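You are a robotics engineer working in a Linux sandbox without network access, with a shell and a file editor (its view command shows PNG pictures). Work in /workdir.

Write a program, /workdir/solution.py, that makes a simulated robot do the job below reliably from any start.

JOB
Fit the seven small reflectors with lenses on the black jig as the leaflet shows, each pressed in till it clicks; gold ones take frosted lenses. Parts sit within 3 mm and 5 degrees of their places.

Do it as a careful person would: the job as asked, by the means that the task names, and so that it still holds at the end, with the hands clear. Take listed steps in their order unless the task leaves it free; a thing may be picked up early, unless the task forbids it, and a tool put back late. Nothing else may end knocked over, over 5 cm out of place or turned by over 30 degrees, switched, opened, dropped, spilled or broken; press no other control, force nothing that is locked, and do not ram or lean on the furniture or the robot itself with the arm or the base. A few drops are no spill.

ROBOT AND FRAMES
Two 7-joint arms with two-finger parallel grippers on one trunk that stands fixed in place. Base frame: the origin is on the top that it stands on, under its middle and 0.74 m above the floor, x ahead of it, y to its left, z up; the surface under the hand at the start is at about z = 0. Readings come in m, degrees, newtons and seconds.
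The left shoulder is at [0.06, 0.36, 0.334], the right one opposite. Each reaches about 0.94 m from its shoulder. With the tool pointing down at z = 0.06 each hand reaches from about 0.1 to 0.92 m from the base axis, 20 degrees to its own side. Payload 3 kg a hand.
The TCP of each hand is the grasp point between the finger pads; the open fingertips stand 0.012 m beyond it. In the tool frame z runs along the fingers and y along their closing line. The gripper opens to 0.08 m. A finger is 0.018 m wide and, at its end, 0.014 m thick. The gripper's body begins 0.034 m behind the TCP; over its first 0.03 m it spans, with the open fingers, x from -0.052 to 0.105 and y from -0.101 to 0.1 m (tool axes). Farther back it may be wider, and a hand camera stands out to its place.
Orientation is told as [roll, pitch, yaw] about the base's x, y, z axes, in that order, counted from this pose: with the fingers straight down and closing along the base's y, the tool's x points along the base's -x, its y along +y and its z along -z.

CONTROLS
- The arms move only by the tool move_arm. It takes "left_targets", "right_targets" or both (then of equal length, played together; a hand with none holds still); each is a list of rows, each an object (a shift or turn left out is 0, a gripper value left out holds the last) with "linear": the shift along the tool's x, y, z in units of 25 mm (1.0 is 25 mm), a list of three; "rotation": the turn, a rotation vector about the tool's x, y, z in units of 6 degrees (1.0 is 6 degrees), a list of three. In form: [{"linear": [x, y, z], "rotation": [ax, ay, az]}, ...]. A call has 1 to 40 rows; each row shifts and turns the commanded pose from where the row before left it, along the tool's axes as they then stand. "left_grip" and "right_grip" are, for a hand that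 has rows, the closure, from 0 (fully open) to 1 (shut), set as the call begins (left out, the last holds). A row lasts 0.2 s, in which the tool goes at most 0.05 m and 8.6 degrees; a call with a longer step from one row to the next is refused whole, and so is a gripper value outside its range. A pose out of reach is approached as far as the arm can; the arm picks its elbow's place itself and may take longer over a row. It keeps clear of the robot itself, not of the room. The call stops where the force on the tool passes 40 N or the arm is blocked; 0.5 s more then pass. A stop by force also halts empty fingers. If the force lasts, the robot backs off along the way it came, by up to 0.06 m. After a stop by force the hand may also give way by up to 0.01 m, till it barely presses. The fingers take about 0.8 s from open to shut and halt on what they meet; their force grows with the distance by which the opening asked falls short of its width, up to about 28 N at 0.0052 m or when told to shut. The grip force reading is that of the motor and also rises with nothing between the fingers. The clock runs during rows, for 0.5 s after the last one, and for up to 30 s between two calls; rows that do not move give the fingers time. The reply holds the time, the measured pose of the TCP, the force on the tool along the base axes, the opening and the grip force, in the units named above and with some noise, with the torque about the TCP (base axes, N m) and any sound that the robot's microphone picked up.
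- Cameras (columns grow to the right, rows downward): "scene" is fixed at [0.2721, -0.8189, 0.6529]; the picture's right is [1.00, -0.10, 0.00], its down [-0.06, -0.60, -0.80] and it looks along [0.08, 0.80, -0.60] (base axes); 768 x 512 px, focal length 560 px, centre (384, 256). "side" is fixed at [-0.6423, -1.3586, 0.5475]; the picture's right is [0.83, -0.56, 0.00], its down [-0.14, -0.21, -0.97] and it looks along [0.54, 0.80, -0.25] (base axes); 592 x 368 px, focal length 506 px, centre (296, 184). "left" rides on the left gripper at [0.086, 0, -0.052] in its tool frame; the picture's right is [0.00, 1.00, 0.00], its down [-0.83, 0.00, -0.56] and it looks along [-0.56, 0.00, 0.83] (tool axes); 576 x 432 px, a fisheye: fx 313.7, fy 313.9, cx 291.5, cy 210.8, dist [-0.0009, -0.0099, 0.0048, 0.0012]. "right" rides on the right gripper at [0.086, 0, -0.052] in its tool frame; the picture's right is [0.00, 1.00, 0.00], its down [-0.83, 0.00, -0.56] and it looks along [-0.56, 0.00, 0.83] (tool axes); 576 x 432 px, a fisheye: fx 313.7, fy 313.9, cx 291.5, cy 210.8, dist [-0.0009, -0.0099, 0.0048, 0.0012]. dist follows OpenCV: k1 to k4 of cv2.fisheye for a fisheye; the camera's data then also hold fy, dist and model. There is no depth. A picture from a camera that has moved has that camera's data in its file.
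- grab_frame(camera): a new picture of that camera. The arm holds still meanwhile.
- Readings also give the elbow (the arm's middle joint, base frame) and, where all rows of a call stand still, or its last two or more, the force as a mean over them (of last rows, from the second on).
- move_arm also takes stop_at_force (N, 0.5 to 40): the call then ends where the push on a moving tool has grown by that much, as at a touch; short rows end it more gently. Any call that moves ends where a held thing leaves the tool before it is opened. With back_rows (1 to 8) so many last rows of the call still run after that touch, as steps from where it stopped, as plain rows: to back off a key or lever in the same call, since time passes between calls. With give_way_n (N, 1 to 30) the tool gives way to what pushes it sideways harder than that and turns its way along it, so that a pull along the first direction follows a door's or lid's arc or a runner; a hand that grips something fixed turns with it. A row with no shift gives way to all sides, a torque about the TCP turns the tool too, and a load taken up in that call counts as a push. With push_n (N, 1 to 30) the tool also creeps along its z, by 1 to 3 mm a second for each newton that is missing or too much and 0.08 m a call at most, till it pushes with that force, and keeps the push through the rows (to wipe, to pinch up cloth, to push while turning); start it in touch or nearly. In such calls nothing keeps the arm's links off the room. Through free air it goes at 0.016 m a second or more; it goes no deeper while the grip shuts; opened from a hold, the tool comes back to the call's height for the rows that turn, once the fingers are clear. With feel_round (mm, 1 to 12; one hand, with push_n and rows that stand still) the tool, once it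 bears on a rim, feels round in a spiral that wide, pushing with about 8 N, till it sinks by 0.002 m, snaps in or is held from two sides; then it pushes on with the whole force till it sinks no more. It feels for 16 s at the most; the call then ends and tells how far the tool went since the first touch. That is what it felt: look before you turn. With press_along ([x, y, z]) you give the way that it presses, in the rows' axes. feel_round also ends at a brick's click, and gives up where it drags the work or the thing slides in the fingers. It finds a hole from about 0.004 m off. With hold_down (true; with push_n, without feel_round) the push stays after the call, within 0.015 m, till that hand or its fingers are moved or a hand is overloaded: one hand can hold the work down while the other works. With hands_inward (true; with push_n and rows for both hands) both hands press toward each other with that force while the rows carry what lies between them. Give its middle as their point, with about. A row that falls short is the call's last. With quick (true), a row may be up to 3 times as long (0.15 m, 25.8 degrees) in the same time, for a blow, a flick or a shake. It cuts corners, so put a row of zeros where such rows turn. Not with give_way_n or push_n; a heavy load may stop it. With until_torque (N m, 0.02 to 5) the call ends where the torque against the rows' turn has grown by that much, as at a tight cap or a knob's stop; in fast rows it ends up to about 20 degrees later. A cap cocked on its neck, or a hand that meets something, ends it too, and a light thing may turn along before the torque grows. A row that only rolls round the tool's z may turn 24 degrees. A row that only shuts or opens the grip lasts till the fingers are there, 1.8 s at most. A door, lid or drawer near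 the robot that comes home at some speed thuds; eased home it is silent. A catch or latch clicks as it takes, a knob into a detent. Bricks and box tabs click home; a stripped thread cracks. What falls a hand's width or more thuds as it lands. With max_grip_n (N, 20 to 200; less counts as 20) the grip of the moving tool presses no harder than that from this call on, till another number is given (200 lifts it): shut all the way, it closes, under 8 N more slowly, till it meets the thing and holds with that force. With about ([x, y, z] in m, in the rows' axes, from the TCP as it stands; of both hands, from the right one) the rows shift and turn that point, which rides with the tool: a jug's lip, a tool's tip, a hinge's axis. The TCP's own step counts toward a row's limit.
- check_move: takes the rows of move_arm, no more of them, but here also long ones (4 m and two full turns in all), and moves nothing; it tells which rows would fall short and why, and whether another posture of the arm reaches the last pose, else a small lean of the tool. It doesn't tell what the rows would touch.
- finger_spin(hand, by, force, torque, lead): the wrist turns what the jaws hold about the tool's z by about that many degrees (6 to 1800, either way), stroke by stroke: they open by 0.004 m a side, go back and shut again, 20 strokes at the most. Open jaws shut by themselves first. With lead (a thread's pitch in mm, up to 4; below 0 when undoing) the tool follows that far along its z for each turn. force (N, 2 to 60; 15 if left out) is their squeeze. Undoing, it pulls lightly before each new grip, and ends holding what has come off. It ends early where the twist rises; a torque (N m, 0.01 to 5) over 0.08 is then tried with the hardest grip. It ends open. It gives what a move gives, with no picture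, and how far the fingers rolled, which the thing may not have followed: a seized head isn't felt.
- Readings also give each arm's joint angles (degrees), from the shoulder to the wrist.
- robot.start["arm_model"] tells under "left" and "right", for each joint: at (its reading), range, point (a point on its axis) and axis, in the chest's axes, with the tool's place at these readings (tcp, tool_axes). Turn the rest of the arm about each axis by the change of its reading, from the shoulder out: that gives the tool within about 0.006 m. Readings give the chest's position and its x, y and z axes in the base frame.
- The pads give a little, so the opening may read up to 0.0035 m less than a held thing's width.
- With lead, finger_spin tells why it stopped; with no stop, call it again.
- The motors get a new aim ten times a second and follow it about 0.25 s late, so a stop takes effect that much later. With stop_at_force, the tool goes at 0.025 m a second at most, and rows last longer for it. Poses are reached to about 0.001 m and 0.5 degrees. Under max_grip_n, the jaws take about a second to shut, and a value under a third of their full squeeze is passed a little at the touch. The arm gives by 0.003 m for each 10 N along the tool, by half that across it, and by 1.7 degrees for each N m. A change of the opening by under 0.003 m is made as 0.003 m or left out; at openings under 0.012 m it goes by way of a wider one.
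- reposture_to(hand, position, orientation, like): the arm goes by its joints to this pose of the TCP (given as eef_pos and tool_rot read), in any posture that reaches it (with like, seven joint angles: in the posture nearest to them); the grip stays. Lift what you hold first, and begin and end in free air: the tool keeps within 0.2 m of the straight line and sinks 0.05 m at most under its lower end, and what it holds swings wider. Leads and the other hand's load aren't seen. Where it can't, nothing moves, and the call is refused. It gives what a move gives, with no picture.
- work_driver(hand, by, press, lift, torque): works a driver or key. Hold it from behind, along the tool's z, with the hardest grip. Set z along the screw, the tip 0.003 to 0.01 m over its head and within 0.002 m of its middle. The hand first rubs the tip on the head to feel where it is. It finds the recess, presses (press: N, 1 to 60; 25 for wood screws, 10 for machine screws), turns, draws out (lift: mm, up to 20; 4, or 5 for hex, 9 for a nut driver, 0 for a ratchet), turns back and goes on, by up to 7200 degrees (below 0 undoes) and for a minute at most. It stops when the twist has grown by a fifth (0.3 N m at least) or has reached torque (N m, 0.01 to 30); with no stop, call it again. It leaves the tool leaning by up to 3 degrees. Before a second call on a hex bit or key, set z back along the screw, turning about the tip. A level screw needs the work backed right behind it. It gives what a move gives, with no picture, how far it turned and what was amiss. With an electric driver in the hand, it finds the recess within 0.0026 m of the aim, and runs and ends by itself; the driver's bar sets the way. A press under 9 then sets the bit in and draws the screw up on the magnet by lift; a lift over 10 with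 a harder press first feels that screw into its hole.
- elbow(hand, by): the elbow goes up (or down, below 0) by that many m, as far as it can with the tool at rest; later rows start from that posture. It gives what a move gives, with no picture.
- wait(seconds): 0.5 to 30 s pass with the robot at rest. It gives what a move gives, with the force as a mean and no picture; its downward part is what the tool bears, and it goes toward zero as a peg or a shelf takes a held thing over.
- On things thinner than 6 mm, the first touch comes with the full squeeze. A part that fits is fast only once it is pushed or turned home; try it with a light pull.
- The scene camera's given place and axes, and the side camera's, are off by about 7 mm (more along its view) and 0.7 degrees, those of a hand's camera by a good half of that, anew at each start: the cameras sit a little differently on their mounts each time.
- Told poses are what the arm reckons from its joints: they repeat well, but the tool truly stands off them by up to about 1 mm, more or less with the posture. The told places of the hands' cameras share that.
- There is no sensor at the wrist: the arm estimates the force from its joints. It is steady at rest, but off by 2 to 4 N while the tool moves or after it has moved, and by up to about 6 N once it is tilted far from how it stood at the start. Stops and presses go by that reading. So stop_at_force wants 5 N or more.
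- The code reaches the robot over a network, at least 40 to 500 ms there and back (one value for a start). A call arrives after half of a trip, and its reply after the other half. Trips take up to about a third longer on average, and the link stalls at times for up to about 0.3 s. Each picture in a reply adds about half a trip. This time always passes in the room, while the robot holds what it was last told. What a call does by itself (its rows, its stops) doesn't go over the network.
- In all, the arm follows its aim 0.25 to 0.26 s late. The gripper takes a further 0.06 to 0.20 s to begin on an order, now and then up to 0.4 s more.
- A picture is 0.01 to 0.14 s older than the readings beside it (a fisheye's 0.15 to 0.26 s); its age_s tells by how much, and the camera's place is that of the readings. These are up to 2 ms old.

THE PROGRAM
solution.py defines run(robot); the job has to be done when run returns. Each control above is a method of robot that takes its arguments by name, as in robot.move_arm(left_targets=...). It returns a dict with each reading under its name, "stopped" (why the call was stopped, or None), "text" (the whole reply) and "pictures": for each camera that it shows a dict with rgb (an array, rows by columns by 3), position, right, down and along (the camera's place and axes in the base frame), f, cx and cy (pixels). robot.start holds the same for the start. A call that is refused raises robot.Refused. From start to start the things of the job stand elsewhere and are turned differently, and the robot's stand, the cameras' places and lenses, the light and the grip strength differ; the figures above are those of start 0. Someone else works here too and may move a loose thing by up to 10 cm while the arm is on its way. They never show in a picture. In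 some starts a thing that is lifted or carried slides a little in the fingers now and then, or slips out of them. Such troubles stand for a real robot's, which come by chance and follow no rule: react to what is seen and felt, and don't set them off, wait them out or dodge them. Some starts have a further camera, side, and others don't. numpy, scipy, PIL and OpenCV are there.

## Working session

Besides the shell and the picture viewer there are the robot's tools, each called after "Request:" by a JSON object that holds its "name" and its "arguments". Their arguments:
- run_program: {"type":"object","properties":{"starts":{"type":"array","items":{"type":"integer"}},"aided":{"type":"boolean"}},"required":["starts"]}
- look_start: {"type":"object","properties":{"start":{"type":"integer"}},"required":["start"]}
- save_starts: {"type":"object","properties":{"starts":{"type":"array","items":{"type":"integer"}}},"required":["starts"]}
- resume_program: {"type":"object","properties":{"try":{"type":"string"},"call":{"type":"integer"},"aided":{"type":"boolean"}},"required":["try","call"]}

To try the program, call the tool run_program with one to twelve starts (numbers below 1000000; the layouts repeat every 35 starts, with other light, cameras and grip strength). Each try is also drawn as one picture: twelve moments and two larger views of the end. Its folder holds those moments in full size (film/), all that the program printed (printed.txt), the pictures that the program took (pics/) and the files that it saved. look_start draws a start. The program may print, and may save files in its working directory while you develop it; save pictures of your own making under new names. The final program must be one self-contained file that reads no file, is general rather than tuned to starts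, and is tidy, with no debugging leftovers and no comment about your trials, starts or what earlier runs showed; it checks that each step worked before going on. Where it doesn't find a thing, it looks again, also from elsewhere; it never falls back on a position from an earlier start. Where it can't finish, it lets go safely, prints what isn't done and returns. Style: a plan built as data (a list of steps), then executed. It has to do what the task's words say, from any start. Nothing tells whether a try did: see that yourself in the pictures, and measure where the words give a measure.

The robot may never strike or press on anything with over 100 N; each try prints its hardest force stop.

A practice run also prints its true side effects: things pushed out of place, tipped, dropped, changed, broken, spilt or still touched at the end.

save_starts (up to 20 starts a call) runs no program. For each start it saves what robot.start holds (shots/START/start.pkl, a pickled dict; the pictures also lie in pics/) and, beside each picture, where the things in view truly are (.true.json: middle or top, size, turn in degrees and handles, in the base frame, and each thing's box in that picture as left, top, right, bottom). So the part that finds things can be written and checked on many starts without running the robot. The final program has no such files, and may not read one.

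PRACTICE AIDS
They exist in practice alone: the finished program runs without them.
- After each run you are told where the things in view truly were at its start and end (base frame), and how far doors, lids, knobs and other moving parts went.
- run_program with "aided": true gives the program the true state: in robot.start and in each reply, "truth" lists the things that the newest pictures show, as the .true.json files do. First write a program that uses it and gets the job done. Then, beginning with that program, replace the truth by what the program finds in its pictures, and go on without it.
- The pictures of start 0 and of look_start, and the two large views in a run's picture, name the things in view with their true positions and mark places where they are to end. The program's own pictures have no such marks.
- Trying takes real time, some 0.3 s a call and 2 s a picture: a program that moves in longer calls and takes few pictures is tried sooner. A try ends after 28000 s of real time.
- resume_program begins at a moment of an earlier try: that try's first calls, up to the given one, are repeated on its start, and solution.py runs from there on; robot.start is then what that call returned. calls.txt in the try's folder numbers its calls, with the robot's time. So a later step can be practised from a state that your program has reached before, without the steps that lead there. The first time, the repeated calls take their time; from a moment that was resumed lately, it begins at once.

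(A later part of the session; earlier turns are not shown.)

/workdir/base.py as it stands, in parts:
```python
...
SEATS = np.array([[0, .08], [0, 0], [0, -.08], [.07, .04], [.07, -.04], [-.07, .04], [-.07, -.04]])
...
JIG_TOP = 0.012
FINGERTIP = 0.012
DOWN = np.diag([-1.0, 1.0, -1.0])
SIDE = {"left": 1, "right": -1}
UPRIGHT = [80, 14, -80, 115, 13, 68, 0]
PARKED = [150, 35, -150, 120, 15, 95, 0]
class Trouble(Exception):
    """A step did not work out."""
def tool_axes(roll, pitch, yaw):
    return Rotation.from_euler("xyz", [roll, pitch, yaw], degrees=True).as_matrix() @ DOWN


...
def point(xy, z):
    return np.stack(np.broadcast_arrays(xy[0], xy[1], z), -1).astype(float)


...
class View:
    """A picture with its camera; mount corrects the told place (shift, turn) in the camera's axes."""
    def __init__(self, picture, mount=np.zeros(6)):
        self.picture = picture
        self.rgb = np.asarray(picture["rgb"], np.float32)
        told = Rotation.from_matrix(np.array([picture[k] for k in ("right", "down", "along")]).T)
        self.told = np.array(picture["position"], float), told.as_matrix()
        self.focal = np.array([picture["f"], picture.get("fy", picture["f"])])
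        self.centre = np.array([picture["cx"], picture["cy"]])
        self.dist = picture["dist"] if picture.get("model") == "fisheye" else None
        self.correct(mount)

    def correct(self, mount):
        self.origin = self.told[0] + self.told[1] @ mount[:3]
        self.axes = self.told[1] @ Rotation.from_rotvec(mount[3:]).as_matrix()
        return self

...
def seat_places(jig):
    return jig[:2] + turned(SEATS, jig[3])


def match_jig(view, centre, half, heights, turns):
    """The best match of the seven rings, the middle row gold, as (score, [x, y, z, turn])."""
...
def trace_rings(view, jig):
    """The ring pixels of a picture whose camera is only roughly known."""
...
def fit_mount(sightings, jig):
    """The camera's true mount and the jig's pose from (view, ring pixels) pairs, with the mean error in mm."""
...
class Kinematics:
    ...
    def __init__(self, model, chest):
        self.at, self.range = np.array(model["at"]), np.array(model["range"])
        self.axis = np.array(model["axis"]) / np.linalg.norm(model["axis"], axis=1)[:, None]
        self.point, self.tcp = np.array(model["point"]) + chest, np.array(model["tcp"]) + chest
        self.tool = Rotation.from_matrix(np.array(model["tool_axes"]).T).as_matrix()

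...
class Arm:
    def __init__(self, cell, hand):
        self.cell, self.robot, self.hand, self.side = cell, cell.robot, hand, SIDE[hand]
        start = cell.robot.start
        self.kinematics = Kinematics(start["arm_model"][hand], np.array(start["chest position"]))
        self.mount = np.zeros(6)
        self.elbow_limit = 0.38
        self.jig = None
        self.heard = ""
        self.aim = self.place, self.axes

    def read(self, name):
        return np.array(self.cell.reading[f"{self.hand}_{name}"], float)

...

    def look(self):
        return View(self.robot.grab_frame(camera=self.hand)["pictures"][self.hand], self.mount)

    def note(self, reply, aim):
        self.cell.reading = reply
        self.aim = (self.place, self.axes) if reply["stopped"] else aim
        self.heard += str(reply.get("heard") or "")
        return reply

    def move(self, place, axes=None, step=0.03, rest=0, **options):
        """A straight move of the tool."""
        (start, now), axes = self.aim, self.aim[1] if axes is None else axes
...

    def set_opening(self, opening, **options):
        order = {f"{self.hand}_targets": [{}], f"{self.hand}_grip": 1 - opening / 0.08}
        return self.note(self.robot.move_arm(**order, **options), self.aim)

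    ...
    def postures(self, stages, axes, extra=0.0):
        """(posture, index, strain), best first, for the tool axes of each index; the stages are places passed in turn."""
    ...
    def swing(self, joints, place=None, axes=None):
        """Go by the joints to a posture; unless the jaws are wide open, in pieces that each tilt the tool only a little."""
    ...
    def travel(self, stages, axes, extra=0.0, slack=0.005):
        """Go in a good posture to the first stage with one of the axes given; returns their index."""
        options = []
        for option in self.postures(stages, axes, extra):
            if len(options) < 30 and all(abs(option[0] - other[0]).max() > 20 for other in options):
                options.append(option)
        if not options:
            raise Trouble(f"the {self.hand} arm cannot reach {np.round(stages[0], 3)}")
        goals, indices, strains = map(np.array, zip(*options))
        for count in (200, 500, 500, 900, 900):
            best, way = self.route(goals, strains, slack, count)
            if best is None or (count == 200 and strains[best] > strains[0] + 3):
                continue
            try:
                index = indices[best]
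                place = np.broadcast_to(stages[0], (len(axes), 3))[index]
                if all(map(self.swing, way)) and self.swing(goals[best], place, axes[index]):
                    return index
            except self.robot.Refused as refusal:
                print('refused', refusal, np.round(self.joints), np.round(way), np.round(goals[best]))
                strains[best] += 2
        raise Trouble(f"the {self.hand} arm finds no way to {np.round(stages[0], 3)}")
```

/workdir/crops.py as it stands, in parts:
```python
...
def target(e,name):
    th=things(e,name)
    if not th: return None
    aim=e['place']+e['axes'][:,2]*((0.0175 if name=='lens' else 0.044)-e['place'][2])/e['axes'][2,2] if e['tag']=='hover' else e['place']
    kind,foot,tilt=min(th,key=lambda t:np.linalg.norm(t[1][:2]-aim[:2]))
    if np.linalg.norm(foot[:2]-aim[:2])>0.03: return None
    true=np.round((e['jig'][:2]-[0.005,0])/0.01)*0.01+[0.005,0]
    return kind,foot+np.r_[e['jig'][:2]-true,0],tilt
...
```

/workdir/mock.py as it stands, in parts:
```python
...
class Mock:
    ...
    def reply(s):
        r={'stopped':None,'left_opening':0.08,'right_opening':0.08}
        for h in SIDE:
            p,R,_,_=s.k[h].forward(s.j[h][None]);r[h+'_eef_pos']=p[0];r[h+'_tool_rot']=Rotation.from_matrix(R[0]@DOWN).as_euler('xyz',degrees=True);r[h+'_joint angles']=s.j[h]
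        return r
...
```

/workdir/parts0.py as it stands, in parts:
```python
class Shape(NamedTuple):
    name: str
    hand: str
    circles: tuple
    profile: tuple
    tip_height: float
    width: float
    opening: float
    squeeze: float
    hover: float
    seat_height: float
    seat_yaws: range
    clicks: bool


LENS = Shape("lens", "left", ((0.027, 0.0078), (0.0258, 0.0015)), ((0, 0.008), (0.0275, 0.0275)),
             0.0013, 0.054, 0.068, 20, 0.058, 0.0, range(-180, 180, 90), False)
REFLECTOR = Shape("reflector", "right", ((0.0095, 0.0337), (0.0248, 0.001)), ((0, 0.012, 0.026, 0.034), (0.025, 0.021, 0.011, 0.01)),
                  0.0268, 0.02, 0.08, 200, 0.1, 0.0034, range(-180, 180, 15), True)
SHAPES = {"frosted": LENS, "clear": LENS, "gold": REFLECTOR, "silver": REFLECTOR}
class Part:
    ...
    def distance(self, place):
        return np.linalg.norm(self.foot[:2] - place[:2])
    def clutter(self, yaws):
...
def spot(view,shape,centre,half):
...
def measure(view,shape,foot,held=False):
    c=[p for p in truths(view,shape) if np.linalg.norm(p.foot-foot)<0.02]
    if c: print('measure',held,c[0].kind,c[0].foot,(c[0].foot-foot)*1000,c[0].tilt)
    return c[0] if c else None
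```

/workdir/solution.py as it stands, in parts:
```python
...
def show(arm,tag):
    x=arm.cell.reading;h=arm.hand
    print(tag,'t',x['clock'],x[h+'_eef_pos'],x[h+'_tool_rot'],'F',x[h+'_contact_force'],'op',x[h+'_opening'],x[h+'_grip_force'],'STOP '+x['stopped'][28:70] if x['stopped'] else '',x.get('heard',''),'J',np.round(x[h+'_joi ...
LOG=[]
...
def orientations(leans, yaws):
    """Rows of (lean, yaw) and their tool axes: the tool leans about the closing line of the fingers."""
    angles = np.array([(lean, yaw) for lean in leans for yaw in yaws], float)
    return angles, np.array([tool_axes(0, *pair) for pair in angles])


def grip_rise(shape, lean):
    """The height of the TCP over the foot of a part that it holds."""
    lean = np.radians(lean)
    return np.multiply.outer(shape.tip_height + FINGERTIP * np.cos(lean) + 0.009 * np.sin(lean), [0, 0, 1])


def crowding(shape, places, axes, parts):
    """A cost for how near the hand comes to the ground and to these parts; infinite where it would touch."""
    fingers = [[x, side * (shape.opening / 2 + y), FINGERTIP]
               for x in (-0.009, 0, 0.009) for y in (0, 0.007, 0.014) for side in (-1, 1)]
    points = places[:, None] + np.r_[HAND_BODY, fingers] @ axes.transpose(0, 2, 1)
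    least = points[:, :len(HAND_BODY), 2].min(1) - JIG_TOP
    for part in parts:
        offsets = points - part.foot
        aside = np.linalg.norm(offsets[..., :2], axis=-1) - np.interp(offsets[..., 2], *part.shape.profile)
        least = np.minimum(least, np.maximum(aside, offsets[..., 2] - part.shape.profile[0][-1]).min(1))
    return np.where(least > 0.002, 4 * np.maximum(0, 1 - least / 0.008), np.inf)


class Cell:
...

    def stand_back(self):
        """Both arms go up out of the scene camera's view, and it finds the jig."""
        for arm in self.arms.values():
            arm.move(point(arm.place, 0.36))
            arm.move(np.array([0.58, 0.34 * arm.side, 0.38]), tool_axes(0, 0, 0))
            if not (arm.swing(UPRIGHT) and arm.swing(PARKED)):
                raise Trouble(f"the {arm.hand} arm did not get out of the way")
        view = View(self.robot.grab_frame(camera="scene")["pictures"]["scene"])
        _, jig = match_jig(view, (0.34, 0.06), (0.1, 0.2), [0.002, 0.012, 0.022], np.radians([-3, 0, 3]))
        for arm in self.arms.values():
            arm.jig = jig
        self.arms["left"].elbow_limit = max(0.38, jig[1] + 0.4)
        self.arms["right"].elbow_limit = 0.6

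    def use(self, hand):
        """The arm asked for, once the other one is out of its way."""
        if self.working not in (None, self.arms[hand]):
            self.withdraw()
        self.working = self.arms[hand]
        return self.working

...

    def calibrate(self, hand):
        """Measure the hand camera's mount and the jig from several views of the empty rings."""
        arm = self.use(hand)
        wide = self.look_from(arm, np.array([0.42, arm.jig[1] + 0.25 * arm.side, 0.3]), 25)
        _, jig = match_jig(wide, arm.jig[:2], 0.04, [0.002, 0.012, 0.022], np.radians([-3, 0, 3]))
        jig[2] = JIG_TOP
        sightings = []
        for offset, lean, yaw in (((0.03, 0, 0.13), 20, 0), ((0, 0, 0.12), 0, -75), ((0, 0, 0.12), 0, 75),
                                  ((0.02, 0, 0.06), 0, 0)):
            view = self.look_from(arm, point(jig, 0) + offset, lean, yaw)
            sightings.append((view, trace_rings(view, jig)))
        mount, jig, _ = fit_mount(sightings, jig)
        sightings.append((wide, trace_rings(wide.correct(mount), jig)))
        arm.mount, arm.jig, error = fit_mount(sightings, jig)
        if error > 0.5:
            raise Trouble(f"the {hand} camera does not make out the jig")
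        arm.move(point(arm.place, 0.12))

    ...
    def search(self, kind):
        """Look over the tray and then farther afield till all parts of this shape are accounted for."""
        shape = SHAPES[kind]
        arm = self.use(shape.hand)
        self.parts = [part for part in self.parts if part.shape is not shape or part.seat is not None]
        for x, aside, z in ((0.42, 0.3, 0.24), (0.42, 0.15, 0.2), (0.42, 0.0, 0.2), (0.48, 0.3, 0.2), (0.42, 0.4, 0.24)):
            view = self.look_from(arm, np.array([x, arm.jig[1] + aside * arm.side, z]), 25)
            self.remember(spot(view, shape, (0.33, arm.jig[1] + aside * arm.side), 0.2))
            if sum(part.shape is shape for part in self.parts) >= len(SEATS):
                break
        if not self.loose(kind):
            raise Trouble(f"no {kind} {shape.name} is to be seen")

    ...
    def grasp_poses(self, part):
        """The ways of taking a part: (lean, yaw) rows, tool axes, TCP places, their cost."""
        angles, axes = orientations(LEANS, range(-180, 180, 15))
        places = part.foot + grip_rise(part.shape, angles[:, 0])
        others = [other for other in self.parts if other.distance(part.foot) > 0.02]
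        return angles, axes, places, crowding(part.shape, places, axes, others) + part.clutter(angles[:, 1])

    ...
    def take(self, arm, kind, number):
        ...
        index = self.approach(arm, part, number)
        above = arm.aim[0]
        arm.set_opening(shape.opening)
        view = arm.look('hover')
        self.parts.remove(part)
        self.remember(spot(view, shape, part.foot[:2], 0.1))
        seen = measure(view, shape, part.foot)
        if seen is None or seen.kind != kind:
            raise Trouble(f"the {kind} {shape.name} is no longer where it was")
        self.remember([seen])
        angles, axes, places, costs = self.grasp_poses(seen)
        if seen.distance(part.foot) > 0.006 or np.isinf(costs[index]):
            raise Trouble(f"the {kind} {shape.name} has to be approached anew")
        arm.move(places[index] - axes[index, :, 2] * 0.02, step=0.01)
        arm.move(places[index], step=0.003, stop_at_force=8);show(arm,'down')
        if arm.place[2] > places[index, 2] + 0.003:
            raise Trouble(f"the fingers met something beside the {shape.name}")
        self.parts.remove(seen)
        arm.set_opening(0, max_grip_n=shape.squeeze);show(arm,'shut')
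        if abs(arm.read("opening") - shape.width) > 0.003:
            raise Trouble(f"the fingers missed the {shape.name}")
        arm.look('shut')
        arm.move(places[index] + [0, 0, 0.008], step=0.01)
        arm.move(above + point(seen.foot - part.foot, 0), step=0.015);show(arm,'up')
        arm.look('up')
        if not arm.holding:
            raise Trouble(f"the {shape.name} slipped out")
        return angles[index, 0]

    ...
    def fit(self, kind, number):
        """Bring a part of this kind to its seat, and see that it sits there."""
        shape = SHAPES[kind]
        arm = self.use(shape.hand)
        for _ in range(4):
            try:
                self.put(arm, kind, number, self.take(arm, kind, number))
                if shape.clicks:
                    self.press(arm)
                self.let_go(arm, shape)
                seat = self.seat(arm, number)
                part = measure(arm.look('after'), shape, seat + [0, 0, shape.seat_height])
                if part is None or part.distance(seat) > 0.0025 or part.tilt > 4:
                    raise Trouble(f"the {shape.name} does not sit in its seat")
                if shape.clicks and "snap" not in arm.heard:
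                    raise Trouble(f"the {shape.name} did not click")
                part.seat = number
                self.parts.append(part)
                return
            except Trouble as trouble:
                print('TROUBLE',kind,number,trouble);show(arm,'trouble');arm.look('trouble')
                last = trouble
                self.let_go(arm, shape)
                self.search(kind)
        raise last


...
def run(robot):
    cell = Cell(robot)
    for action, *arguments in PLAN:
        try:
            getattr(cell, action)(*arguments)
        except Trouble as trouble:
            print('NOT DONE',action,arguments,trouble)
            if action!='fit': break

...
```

```bash
cd /workdir && python - <<'EOF'
import re
s=open('base.py').read()
s=s.replace('''        self.at, self.range = np.array(model["at"]), np.array(model["range"])
''','''        self.at, self.range = np.array(model["at"]), np.array(model["range"])
        self.range[5, 0] = 0  # Bent any farther, the hand comes too near its own forearm.
''')
s=s.replace('''        self.heard = ""
        self.aim''','''        self.clicked = False
        self.aim''')
s=s.replace('''    def look(self):
        return View(self.robot.grab_frame(camera=self.hand)["pictures"][self.hand], self.mount)

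    def note(self, reply, aim):
        self.cell.reading = reply
        self.aim = (self.place, self.axes) if reply["stopped"] else aim
        self.heard += str(reply.get("heard") or "")
        return reply
''','''    def look(self):
        """A picture from the hand's camera, once the arm has settled."""
        self.note(self.robot.wait(seconds=0.5), self.aim)
        return View(self.robot.grab_frame(camera=self.hand)["pictures"][self.hand], self.mount)

    def note(self, reply, aim):
        self.cell.reading = reply
        self.aim = (self.place, self.axes) if reply["stopped"] else aim
        self.clicked |= "snap" in str(reply.get("heard"))
        return reply
''')
s=s.replace('''    def set_opening(self''','''    def lower(self, place, step, force):
        """Go down to a place till the push has grown by that force, making up for the arm's sideways lag."""
        return self.move(place + point(self.aim[0] - self.place, 0), step=step, stop_at_force=force)

    def set_opening(self''')
s=s.replace('''            except self.robot.Refused as refusal:
                print('refused', refusal, np.round(self.joints), np.round(way), np.round(goals[best]))
''','''            except self.robot.Refused:
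''')
open('base.py','w').write(s)
EOF
cat > job.py <<'EOF'


# ---------------------------------------------------------------- the job

LEANS = (0, 10, 20, 30, 35, 40, 45)
HAND_BODY = np.array([[x, y, z] for y in np.linspace(-0.1, 0.1, 21)
                      for x, z in [(-0.052, -0.048)] + [(x, -0.034) for x in (-0.052, -0.04, -0.03, -0.015, 0)]])
# Where a hand stands to look for parts: ahead of the robot, to its own side of the jig, height (m).
STATIONS = ((0.42, 0.3, 0.24), (0.42, 0.15, 0.2), (0.42, 0.0, 0.2), (0.48, 0.3, 0.2), (0.42, 0.4, 0.24))


class Grasp(NamedTuple):
    """A held part as it lay, the lean of the tool, and the part's foot in the tool's axes."""
    part: Part
    lean: float
    foot: np.ndarray


class LensGone(Trouble):
    """A lens has left its seat and has to be fitted again."""


def orientations(leans, yaws):
    """Rows of (lean, yaw) and their tool axes: the tool leans about the closing line of the fingers."""
    angles = np.array([(lean, yaw) for lean in leans for yaw in yaws], float)
    return angles, np.array([tool_axes(0, *pair) for pair in angles])


def grip_rise(shape, lean):
    """The height of the TCP over the foot of a part that it holds."""
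    lean = np.radians(lean)
    return np.multiply.outer(shape.tip_height + FINGERTIP * np.cos(lean) + 0.009 * np.sin(lean), [0, 0, 1])


def crowding(shape, places, axes, parts):
    """A cost for how near the hand comes to the ground and to these parts; infinite where it would touch."""
    fingers = [[x, side * (shape.opening / 2 + y), FINGERTIP]
               for x in (-0.009, 0, 0.009) for y in (0, 0.007, 0.014) for side in (-1, 1)]
    points = places[:, None] + np.r_[HAND_BODY, fingers] @ axes.transpose(0, 2, 1)
    least = points[:, :len(HAND_BODY), 2].min(1) - JIG_TOP
    for part in parts:
        offsets = points - part.foot
        aside = np.linalg.norm(offsets[..., :2], axis=-1) - np.interp(offsets[..., 2], *part.shape.profile)
        least = np.minimum(least, np.maximum(aside, offsets[..., 2] - part.shape.profile[0][-1]).min(1))
    return np.where(least > 0.002, 4 * np.maximum(0, 1 - least / 0.008), np.inf)


class Cell:
    def __init__(self, robot):
        self.robot, self.reading = robot, robot.start
        self.arms = {hand: Arm(self, hand) for hand in SIDE}
        self.working = None
        self.parts = []
        self.vacated = []
        self.grasp = None
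        self.poor_yaws = []

    # Getting ready

    def stand_back(self):
        """The scene camera shows roughly where the jig is, and both arms go up out of each other's way."""
        scene = View(self.robot.start["pictures"]["scene"])
        _, jig = match_jig(scene, (0.34, 0.06), (0.1, 0.2), ROUGH_HEIGHTS, ROUGH_TURNS)
        for arm in self.arms.values():
            arm.jig = jig
            arm.move(point(arm.place, 0.36))
            arm.move(np.array([0.58, 0.34 * arm.side, 0.38]), tool_axes(0, 0, 0))
            if not (arm.swing(UPRIGHT) and arm.swing(PARKED)):
                raise Trouble(f"the {arm.hand} arm did not get out of the way")
        self.arms["left"].elbow_limit = max(0.38, jig[1] + 0.4)
        self.arms["right"].elbow_limit = 0.6

    def use(self, hand):
        """The arm asked for, once the other one is out of its way."""
        if self.working not in (None, self.arms[hand]):
            self.withdraw()
        self.working = self.arms[hand]
        return self.working

    def withdraw(self):
        arm = self.working
        arm.travel([point(arm.jig, 0.15) + [0.05, 0, 0]], orientations([10, 20], [-30, 0, 30])[1], slack=0.01)
        arm.travel([np.array([0.42, 0.32 * arm.side, 0.52])], orientations([0, 15], range(-60, 61, 30))[1], slack=0.02)
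        self.working = None

    def look_from(self, arm, place, lean, yaw=0):
        arm.travel([place], orientations([lean], [yaw - 10, yaw, yaw + 10])[1], slack=0.01)
        return arm.look()

    def calibrate(self, hand):
        """Measure the hand camera's mount and the jig from several views of the empty rings."""
        arm = self.use(hand)
        wide = self.look_from(arm, np.array([0.42, arm.jig[1] + 0.25 * arm.side, 0.3]), 25)
        _, jig = match_jig(wide, arm.jig[:2], (0.08, 0.13), ROUGH_HEIGHTS, ROUGH_TURNS)
        jig[2] = JIG_TOP
        views = [self.look_from(arm, point(jig, 0) + offset, lean, yaw) for offset, lean, yaw in (
            ((0.03, 0, 0.13), 20, 0), ((0, 0, 0.12), 0, -75), ((0, 0, 0.12), 0, 75), ((0.02, 0, 0.06), 0, 0))]
        arm.move(point(arm.place, 0.12))
        mount, jig, _ = fit_mount([(view, trace_rings(view, jig)) for view in views], jig)
        sightings = [(view, trace_rings(view.correct(mount), jig)) for view in views + [wide]]
        arm.mount, arm.jig, error = fit_mount(sightings, jig)
        traced = np.bincount(np.concatenate([points[:, 0] for _, points in sightings]).astype(int), minlength=len(SEATS))
        if error > 0.5 or traced.min() < 30:
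            raise Trouble(f"the {hand} camera does not make out the jig")

    # Finding parts

    def seat(self, arm, number):
        return point(seat_places(arm.jig)[number], JIG_TOP)

    def loose(self, kind):
        return [part for part in self.parts if part.kind == kind and part.seat is None]

    def remember(self, found):
        for part in found:
            same = [other for other in self.parts if other.shape is part.shape and other.distance(part.foot) < 0.03]
            if all(other.seat is None for other in same):
                self.parts = [other for other in self.parts if other not in same] + [part]

    def search(self, kind):
        """Look over the tray and then farther afield till all parts of this shape are accounted for."""
        shape = SHAPES[kind]
        arm = self.use(shape.hand)
        self.parts = [part for part in self.parts if part.shape is not shape or part.seat is not None]
        for x, aside, z in STATIONS:
            y = arm.jig[1] + aside * arm.side
            self.remember(spot(self.look_from(arm, np.array([x, y, z]), 25), shape, (0.33, y), 0.2))
            if sum(part.shape is shape for part in self.parts) >= len(SEATS):
                break
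        if not self.loose(kind):
            raise Trouble(f"no {kind} {shape.name} is to be seen")

    # Choosing poses

    def resting_poses(self, arm, shape, foot, leans):
        """The ways of setting a part down with its foot there: (lean, yaw) rows, tool axes, TCP places, their cost."""
        angles, axes = orientations(leans, np.degrees(arm.jig[3]) + np.array(shape.seat_yaws))
        places = foot + grip_rise(shape, angles[:, 0])
        others = [part for part in self.parts if part.distance(foot) > 0.03]
        return angles, axes, places, crowding(shape, places, axes, others)

    def grasp_poses(self, part):
        """The ways of taking a part: (lean, yaw) rows, tool axes, TCP places, their cost."""
        angles, axes = orientations(LEANS, range(-180, 180, 15))
        places = part.foot + grip_rise(part.shape, angles[:, 0])
        others = [other for other in self.parts if other.distance(part.foot) > 0.02]
        costs = crowding(part.shape, places, axes, others) + part.clutter(angles[:, 1])
        return angles, axes, places, costs + sum(8 * np.cos(np.radians(angles[:, 1] - yaw)) ** 8 for yaw in self.poor_yaws)

    def approach(self, arm, part, target):
        """Go above a part, leaning so that both it and its target can be reached; returns the grasp pose's index."""
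        angles, axes, places, costs = self.resting_poses(arm, part.shape, target, LEANS)
        options = arm.postures(way_down(part.shape, places, axes), axes, costs)
        target_costs = {angles[index, 0]: strain for _, index, strain in options[::-1]}
        angles, axes, places, costs = self.grasp_poses(part)
        costs = costs + [lean / 25 + target_costs.get(lean, np.inf) for lean in angles[:, 0]]
        above = places + axes[:, :, 2] * (part.shape.hover - places[:, 2:]) / axes[:, 2:, 2]
        return arm.travel([above, places], axes, costs)

    # Handling parts

    def take(self, arm, kind, target):
        """Pick up the loose part of this kind that is nearest to the target."""
        shape = SHAPES[kind]
        part = min(self.loose(kind), key=lambda part: part.distance(target))
        index = self.approach(arm, part, target)
        above = arm.aim[0]
        arm.set_opening(shape.opening)
        view = arm.look()
        self.parts.remove(part)
        self.remember(spot(view, shape, part.foot[:2], 0.1))
        seen = measure(view, shape, part.foot)
        if seen is None or seen.kind != kind or seen.distance(part.foot) > 0.006:
            raise Trouble(f"the {kind} {shape.name} is no longer where it was")
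        self.remember([seen])
        angles, axes, places, costs = (rows[index] for rows in self.grasp_poses(seen))
        self.poor_yaws.append(angles[1])
        if np.isinf(costs):
            raise Trouble(f"something is in the way of the fingers")
        arm.move(places - axes[:, 2] * 0.02, step=0.01)
        arm.lower(places, 0.003, 8)
        if arm.place[2] > places[2] + 0.003:
            raise Trouble(f"the fingers met something beside the {shape.name}")
        self.parts.remove(seen)
        arm.set_opening(0, max_grip_n=shape.squeeze)
        if abs(arm.read("opening") - shape.width) > 0.003:
            raise Trouble(f"the fingers missed the {shape.name}")
        self.poor_yaws.pop()
        self.grasp = Grasp(seen, angles[0], (seen.foot - arm.place) @ axes * [1, 0, 1])
        self.vacated.append(seen)
        arm.move(arm.aim[0] + [0, 0, 0.008], step=0.01)
        arm.move(above + point(seen.foot - part.foot, 0), step=0.015)

    def check_hold(self, arm):
        if not arm.holding:
            raise Trouble(f"the {self.grasp.part.shape.name} slipped out")

    def carry(self, arm, foot):
        """Bring the held part up to a place, a little short of it so that the camera sees the place."""
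        shape = self.grasp.part.shape
        self.check_hold(arm)
        _, axes, places, costs = self.resting_poses(arm, shape, foot, [self.grasp.lean])
        arm.travel(way_down(shape, places, axes), axes, costs)
        self.check_hold(arm)

    def hold_over(self, arm, foot):
        """Hold the part just above where its foot is to rest."""
        place = foot - arm.aim[1] @ self.grasp.foot
        arm.move(point(place, arm.aim[0][2]), step=0.015)
        self.check_hold(arm)
        arm.move(place + [0, 0, 0.014], step=0.01)
        self.check_hold(arm)

    def set_down(self, arm, foot):
        """Lower the held part till it bears; returns how far above that place it does."""
        place = foot - arm.aim[1] @ self.grasp.foot
        arm.lower(place - [0, 0, 0.006], 0.002, 7)
        return arm.place[2] - place[2]

    def let_go(self, arm, shape):
        self.grasp = None
        arm.set_opening(shape.opening)
        arm.move(point(arm.place, max(arm.place[2], shape.hover)), step=0.015)
        arm.set_opening(0.08)

    def put_back(self, arm):
        """Set the held part down on a free place of its tray, where it comes to lie flat again."""
        shape = self.grasp.part.shape
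        arm.move(point(arm.place, shape.hover), step=0.01)
        places = [part.foot for part in self.vacated if part.shape is shape and part.foot[2] < 0.007 and part.tilt < 4]
        foot = max(places[::-1], key=lambda foot: min([0.07] + [part.distance(foot) for part in self.parts]))
        self.carry(arm, foot)
        self.hold_over(arm, foot)
        self.set_down(arm, foot)

    def lay_lens(self, arm, number):
        """Put the held lens between the tabs of its seat, going by where it is seen in the fingers."""
        seat = self.seat(arm, number)
        self.carry(arm, seat)
        self.hold_over(arm, seat)
        held = measure(arm.look(), LENS, arm.place + arm.axes @ self.grasp.foot, held=True)
        if held is None:
            raise Trouble("the lens cannot be made out in the fingers")
        self.grasp = self.grasp._replace(foot=(held.foot - arm.place) @ arm.axes)
        self.hold_over(arm, seat)
        self.set_down(arm, seat)

    def press_in(self, arm, number):
        """Put the held reflector into the lens on its seat, and push harder step by step till it clicks."""
        if self.grasp.part.tilt > 5:
            raise Trouble("the reflector hangs askew in the fingers")
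        seat = self.seat(arm, number)
        self.carry(arm, seat + [0, 0, REFLECTOR.seat_height])
        lens = measure(arm.look(), LENS, seat)
        if lens is None or lens.distance(seat) > 0.004:
            raise LensGone(number)
        foot = point(lens.foot, JIG_TOP + REFLECTOR.seat_height)
        self.hold_over(arm, foot)
        arm.look()
        if self.set_down(arm, foot) > 0.0022:
            raise Trouble("the reflector met the rim of its lens")
        touching = arm.aim[0]
        for _ in range(8):
            if not arm.clicked and arm.read("contact_force")[2] < 31:
                arm.move(arm.aim[0] - [0, 0, 0.0015], rest=1)
        arm.move(point(touching, arm.place[2]))
        if not arm.clicked:
            raise Trouble("the reflector did not click")

    def fit(self, kind, number):
        """Bring a part of this kind to its seat, and see that it sits there."""
        shape = SHAPES[kind]
        arm = self.use(shape.hand)
        arm.clicked, self.poor_yaws = False, []
        seat = self.seat(arm, number) + [0, 0, shape.seat_height]
        for attempts_left in range(5, -1, -1):
            try:
                if not self.loose(kind):
                    self.search(kind)
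                self.take(arm, kind, seat)
                (self.lay_lens if shape is LENS else self.press_in)(arm, number)
                self.let_go(arm, shape)
                part = measure(arm.look(), shape, seat)
                if part is None or part.distance(seat) > 0.0025 or part.tilt > 4:
                    raise Trouble(f"the {shape.name} does not sit in its seat")
                part.seat = number
                self.parts.append(part)
                return
            except Trouble as trouble:
                report(self, kind, number, trouble)
                if self.grasp and arm.holding and not arm.clicked:
                    self.put_back(arm)
                self.let_go(arm, shape)
                if not attempts_left:
                    raise
                self.search(kind)


def way_down(shape, places, axes):
    """The places passed in setting a part down: short of it, above it, there."""
    above = point(places.T, shape.hover)
    back = np.cross(axes[:, :, 1], [0, 0, 1])
    return [above + shape.stand_off * back, above, places]


GOLD_SEATS, WHITE_SEATS = (2, 1, 0), (4, 6, 3, 5)
PLAN = [("stand_back",), ("calibrate", "right"), ("calibrate", "left")]
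PLAN += [("fit", "frosted", number) for number in GOLD_SEATS] + [("fit", "clear", number) for number in WHITE_SEATS]
PLAN += [("fit", "gold", number) for number in GOLD_SEATS[::-1]] + [("fit", "silver", number) for number in WHITE_SEATS[::-1]]
PLAN += [("withdraw",)]


def run(robot):
    cell = Cell(robot)
    for action, *arguments in PLAN:
        try:
            getattr(cell, action)(*arguments)
        except Trouble as trouble:
            print('NOT DONE',action,arguments,trouble)
            if action!='fit': break
EOF
python - <<'EOF'
import re
s=open('/workdir/base.py').read()
s=s.replace("FINGERTIP = 0.012\n","ROUGH_HEIGHTS, ROUGH_TURNS = (0.002, 0.012, 0.022), np.radians([-3, 0, 3])\nFINGERTIP = 0.012\n")
open('/workdir/base.py','w').write(s)
s=open('/workdir/parts0.py').read()
s=s.replace("    clicks: bool","    stand_off: float").replace("range(-180, 180, 90), False","range(-180, 180, 90), 0.0").replace("range(-180, 180, 15), True","range(-180, 180, 15), 0.045")
s=s.replace("    if c: print('measure',held,c[0].kind,c[0].foot,(c[0].foot-foot)*1000,c[0].tilt)\n","")
open('/workdir/parts0.py','w').write(s)
EOF
cat > dbg.py <<'EOF'

import time,pickle,inspect
np.set_printoptions(linewidth=200,suppress=True,precision=4)
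LOG=[];TXT=open('log.txt','w')
def log(*a): print(*a,file=TXT,flush=True)
def caller():
    return '<'.join([f.function for f in inspect.stack(0)[2:7] if f.function not in('note','_note','look','_look','<listcomp>','run','<module>','show','move','<genexpr>')][:2])
def show(arm,tag):
    x=arm.cell.reading;h=arm.hand
    log(NCALL[0],tag,'t',x['clock'],x[h+'_eef_pos'],x[h+'_tool_rot'],'F',x[h+'_contact_force'],'op',x[h+'_opening'],x[h+'_grip_force'],'STOP '+x['stopped'][28:70] if x['stopped'] else '',x.get('heard') or '','J',np.round(x[h+'_joint angles']).astype(int))
NCALL=[0]
_n=Arm.note
def _note(self,reply,aim):
    NCALL[0]+=1;r=_n(self,reply,aim);show(self,caller());return r
Arm.note=_note
def _look(self):
    self.note(self.robot.wait(seconds=0.5),self.aim);NCALL[0]+=1
    r=self.robot.grab_frame(camera=self.hand)
    v=View(r['pictures'][self.hand],self.mount);v.truth=r.get('truth');v.index=len(LOG)
    g=self.cell.grasp
    LOG.append(dict(tag=caller(),hand=self.hand,truth=v.truth,mount=self.mount,jig=self.jig,place=self.place,axes=self.axes,opening=self.read('opening'),clock=self.cell.reading['clock'],position=v.picture['position'],held=g and self.place+self.axes@g.foot))
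    log('LOOK',len(LOG)-1,LOG[-1]['tag'])
    if g and v.truth:
        c=[(np.array(t['centre'])-[0,0,g.part.shape.profile[0][-1]/2]-LOG[-1]['held'],t['tilt']) for t in v.truth if 'small' in t['name'] and g.part.shape.name in t['name']]
        if c: d,t=min(c,key=lambda c:np.linalg.norm(c[0]));log('HELD',np.round(d*1000,1),t)
    pickle.dump(LOG,open('log.pkl','wb'))
    return v
Arm.look=_look
_s=Arm.swing
def _swing(self,*a):
    try: return _s(self,*a)
    except self.robot.Refused as e:
        log('REFUSED',e,np.round(self.joints),np.round(a[0]));raise
Arm.swing=_swing
def report(cell,*a):
    print('TROUBLE',NCALL[0],*a);log('TROUBLE',*a)
EOF
cat base.py dbg.py parts0.py job.py > solution.py; python -c "
import solution as s,numpy as np
ax=s.orientations([30],[0])[1];print(s.way_down(s.REFLECTOR,np.array([[.3,0,.05]]),ax),ax)"
```

```text
[array([[0.345, 0.   , 0.1  ]]), array([[0.3, 0. , 0.1]]), array([[0.3 , 0.  , 0.05]])] [[[-0.866  0.    -0.5  ]
  [ 0.     1.     0.   ]
  [ 0.5    0.    -0.866]]]
```

Request:
{"name": "run_program", "arguments": {"starts": [36,38,40,43], "aided": true}}

```text
start 36: the program ran to its end; ended at 709 s after 443 calls; force stops 0; side effects: none; picture: runs/023_start36/film.png
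truly, at the start (base frame, m): small clear lens middle [0.248, 0.538, 0.008], turned -82.0 degrees; small clear lens middle [0.297, 0.476, 0.008], turned -82.0 degrees; small frosted lens middle [0.329, 0.55, 0.008], turned -82.0 degrees; small frosted lens middle [0.379, 0.487, 0.008], turned -82.0 degrees; small frosted lens middle [0.348, 0.415, 0.008], turned -82.0 degrees; small clear lens middle [0.216, 0.466, 0.008], turned -82.0 degrees; small clear lens middle [0.267, 0.402, 0.008], turned -82.0 degrees; small silver reflector middle [0.328, -0.068, 0.021], turned -116.0 degrees; small silver reflector middle [0.188, -0.077, 0.021], turned -116.0 degrees; small gold reflector middle [0.254, -0.033, 0.021], turned -116.0 degrees; small gold reflector middle [0.262, -0.112, 0.021], turned -116.0 degrees; small gold reflector middle [0.194, -0.154, 0.021], turned -116.0 degrees; small silver reflector middle [0.336, -0.147, 0.021], turned -116.0 degrees; small silver reflector middle [0.269, -0.189, 0.021], turned -116.0 degrees; lens fitting leaflet middle [0.624, 0.132, 0.133], turned -89.0 degrees; dark green tray middle [0.298, 0.476, 0.006], turned -82.0 degrees
truly, at the end (base frame, m): small clear lens middle [0.285, 0.22, 0.016], turned 98.0 degrees; small clear lens middle [0.425, 0.221, 0.016], turned 126.0 degrees; small frosted lens middle [0.355, 0.261, 0.016], turned -112.0 degrees; small frosted lens middle [0.354, 0.18, 0.016], turned -127.0 degrees; small frosted lens middle [0.355, 0.099, 0.016], turned -142.0 degrees; small clear lens middle [0.284, 0.14, 0.016], turned -142.0 degrees; small clear lens middle [0.425, 0.14, 0.016], turned -142.0 degrees; small silver reflector middle [0.285, 0.22, 0.031], turned -115.0 degrees; small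 silver reflector middle [0.284, 0.14, 0.031], turned -175.0 degrees; small gold reflector middle [0.355, 0.261, 0.031], turned 169.0 degrees; small gold reflector middle [0.354, 0.18, 0.031], turned -176.0 degrees; small gold reflector middle [0.355, 0.099, 0.031], turned 170.0 degrees; small silver reflector middle [0.425, 0.221, 0.031], turned 3.0 degrees; small silver reflector middle [0.425, 0.14, 0.031], turned -176.0 degrees
TROUBLE 54 frosted 2 the frosted lens is no longer where it was

start 38: the program ran to its end; ended at 695 s after 422 calls; force stops 0; side effects: none; picture: runs/023_start38/film.png
truly, at the start (base frame, m): small clear lens middle [0.262, 0.396, 0.008], turned -78.0 degrees; small clear lens middle [0.315, 0.338, 0.008], turned -78.0 degrees; small frosted lens middle [0.341, 0.414, 0.008], turned -78.0 degrees; small frosted lens middle [0.396, 0.355, 0.008], turned -78.0 degrees; small frosted lens middle [0.371, 0.28, 0.008], turned -78.0 degrees; small clear lens middle [0.235, 0.322, 0.008], turned -78.0 degrees; small clear lens middle [0.291, 0.262, 0.008], turned -78.0 degrees; small silver reflector middle [0.311, -0.201, 0.021], turned -76.0 degrees; small silver reflector middle [0.209, -0.297, 0.021], turned -76.0 degrees; small gold reflector middle [0.232, -0.221, 0.021], turned -76.0 degrees; small gold reflector middle [0.288, -0.277, 0.021], turned -76.0 degrees; small gold reflector middle [0.262, -0.352, 0.021], turned -76.0 degrees; small silver reflector middle [0.368, -0.257, 0.021], turned -76.0 degrees; small silver reflector middle [0.343, -0.332, 0.021], turned -76.0 degrees; lens fitting leaflet middle [0.627, 0.032, 0.133], turned -92.0 degrees; dark green tray middle [0.316, 0.338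, 0.006], turned -78.0 degrees
truly, at the end (base frame, m): small clear lens middle [0.284, 0.07, 0.016], turned -168.0 degrees; small clear lens middle [0.425, 0.07, 0.016], turned -168.0 degrees; small frosted lens middle [0.354, 0.11, 0.016], turned -63.0 degrees; small frosted lens middle [0.355, 0.03, 0.016], turned 117.0 degrees; small frosted lens middle [0.356, -0.05, 0.016], turned -152.0 degrees; small clear lens middle [0.286, -0.01, 0.016], turned 87.0 degrees; small clear lens middle [0.424, -0.01, 0.016], turned -123.0 degrees; small silver reflector middle [0.284, 0.07, 0.031], turned -106.0 degrees; small silver reflector middle [0.286, -0.01, 0.031], turned 104.0 degrees; small gold reflector middle [0.354, 0.11, 0.031], turned -121.0 degrees; small gold reflector middle [0.355, 0.03, 0.031], turned -106.0 degrees; small gold reflector middle [0.356, -0.05, 0.031], turned -91.0 degrees; small silver reflector middle [0.425, 0.07, 0.031], turned -106.0 degrees; small silver reflector middle [0.424, -0.01, 0.031], turned 44.0 degrees
TROUBLE 118 clear 4 the clear lens is no longer where it was

start 40: the program ran to its end; ended at 544 s after 400 calls; force stops 0; side effects: none; picture: runs/023_start40/film.png
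truly, at the start (base frame, m): small clear lens middle [0.24, 0.266, 0.008], turned -81.0 degrees; small clear lens middle [0.29, 0.205, 0.008], turned -81.0 degrees; small frosted lens middle [0.321, 0.28, 0.008], turned -81.0 degrees; small frosted lens middle [0.372, 0.218, 0.008], turned -81.0 degrees; small frosted lens middle [0.342, 0.145, 0.008], turned -81.0 degrees; small clear lens middle [0.209, 0.194, 0.008], turned -81.0 degrees; small clear lens middle [0.261, 0.131, 0.008], turned -81.0 degrees; small silver reflector middle [0.392, -0.283, 0.021], turned -89.0 degrees; small silver reflector middle [0.273, -0.355, 0.021], turned -89.0 degrees; small gold reflector middle [0.311, -0.286, 0.021], turned -89.0 degrees; small gold reflector middle [0.354, -0.353, 0.021], turned -89.0 degrees; small gold reflector middle [0.313, -0.42, 0.021], turned -89.0 degrees; small silver reflector middle [0.436, -0.35, 0.021], turned -89.0 degrees; small silver reflector middle [0.396, -0.418, 0.021], turned -89.0 degrees; lens fitting leaflet middle [0.613, -0.085, 0.133], turned -92.0 degrees; maroon tray middle [0.354, -0.353, 0.006], turned -89.0 degrees
truly, at the end (base frame, m): small clear lens middle [0.285, -0.031, 0.016], turned -156.0 degrees; small clear lens middle [0.425, -0.029, 0.016], turned -141.0 degrees; small frosted lens middle [0.354, 0.01, 0.016], turned -124.0 degrees; small frosted lens middle [0.355, -0.07, 0.016], turned 114.0 degrees; small frosted lens middle [0.354, -0.15, 0.016], turned -155.0 degrees; small clear lens middle [0.284, -0.11, 0.016], turned -81.0 degrees; small clear lens middle [0.425, -0.109, 0.016], turned -6.0 degrees; small silver reflector middle [0.285, -0.031, 0.031], turned -45.0 degrees; small silver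 reflector middle [0.284, -0.11, 0.031], turned -75.0 degrees; small gold reflector middle [0.354, 0.01, 0.031], turned 30.0 degrees; small gold reflector middle [0.355, -0.07, 0.031], turned -4.0 degrees; small gold reflector middle [0.354, -0.15, 0.031], turned 0.0 degrees; small silver reflector middle [0.425, -0.029, 0.031], turned -43.0 degrees; small silver reflector middle [0.425, -0.109, 0.031], turned -59.0 degrees

start 43: the program ran to its end; ended at 753 s after 466 calls; force stops 0; side effects: none; picture: runs/023_start43/film.png
truly, at the start (base frame, m): small clear lens middle [0.34, 0.361, 0.008], turned -86.0 degrees; small clear lens middle [0.384, 0.296, 0.008], turned -86.0 degrees; small frosted lens middle [0.421, 0.367, 0.008], turned -86.0 degrees; small frosted lens middle [0.466, 0.3, 0.008], turned -86.0 degrees; small frosted lens middle [0.43, 0.231, 0.008], turned -86.0 degrees; small clear lens middle [0.302, 0.292, 0.008], turned -86.0 degrees; small clear lens middle [0.348, 0.224, 0.008], turned -86.0 degrees; small silver reflector middle [0.373, -0.263, 0.021], turned -96.0 degrees; small silver reflector middle [0.246, -0.319, 0.021], turned -96.0 degrees; small gold reflector middle [0.293, -0.255, 0.021], turned -96.0 degrees; small gold reflector middle [0.327, -0.327, 0.021], turned -96.0 degrees; small gold reflector middle [0.277, -0.389, 0.021], turned -96.0 degrees; small silver reflector middle [0.409, -0.334, 0.021], turned -96.0 degrees; small silver reflector middle [0.36, -0.397, 0.021], turned -96.0 degrees; lens fitting leaflet middle [0.613, -0.067, 0.133], turned -92.0 degrees; maroon tray middle [0.326, -0.327, 0.006], turned -96.0 degrees
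truly, at the end (base frame, m): small clear lens middle [0.285, 0.019, 0.016], turned -72.0 degrees; small clear lens middle [0.426, 0.02, 0.016], turned -161.0 degrees; small frosted lens middle [0.356, 0.06, 0.016], turned 140.0 degrees; small frosted lens middle [0.356, -0.02, 0.016], turned -176.0 degrees; small frosted lens middle [0.355, -0.099, 0.016], turned -118.0 degrees; small clear lens middle [0.285, -0.059, 0.016], turned -86.0 degrees; small clear lens middle [0.425, -0.06, 0.016], turned -87.0 degrees; small silver reflector middle [0.285, 0.019, 0.031], turned -86.0 degrees; small silver reflector middle [0.285, -0.059, 0.031], turned -127.0 degrees; small gold reflector middle [0.356, 0.06, 0.031], turned -140.0 degrees; small gold reflector middle [0.356, -0.02, 0.031], turned -96.0 degrees; small gold reflector middle [0.355, -0.099, 0.031], turned -82.0 degrees; small silver reflector middle [0.426, 0.02, 0.031], turned -81.0 degrees; small silver reflector middle [0.425, -0.06, 0.031], turned -126.0 degrees
TROUBLE 121 clear 4 the lens slipped out
TROUBLE 200 clear 5 the fingers missed the lens
TROUBLE 254 gold 0 the reflector met the rim of its lens
```

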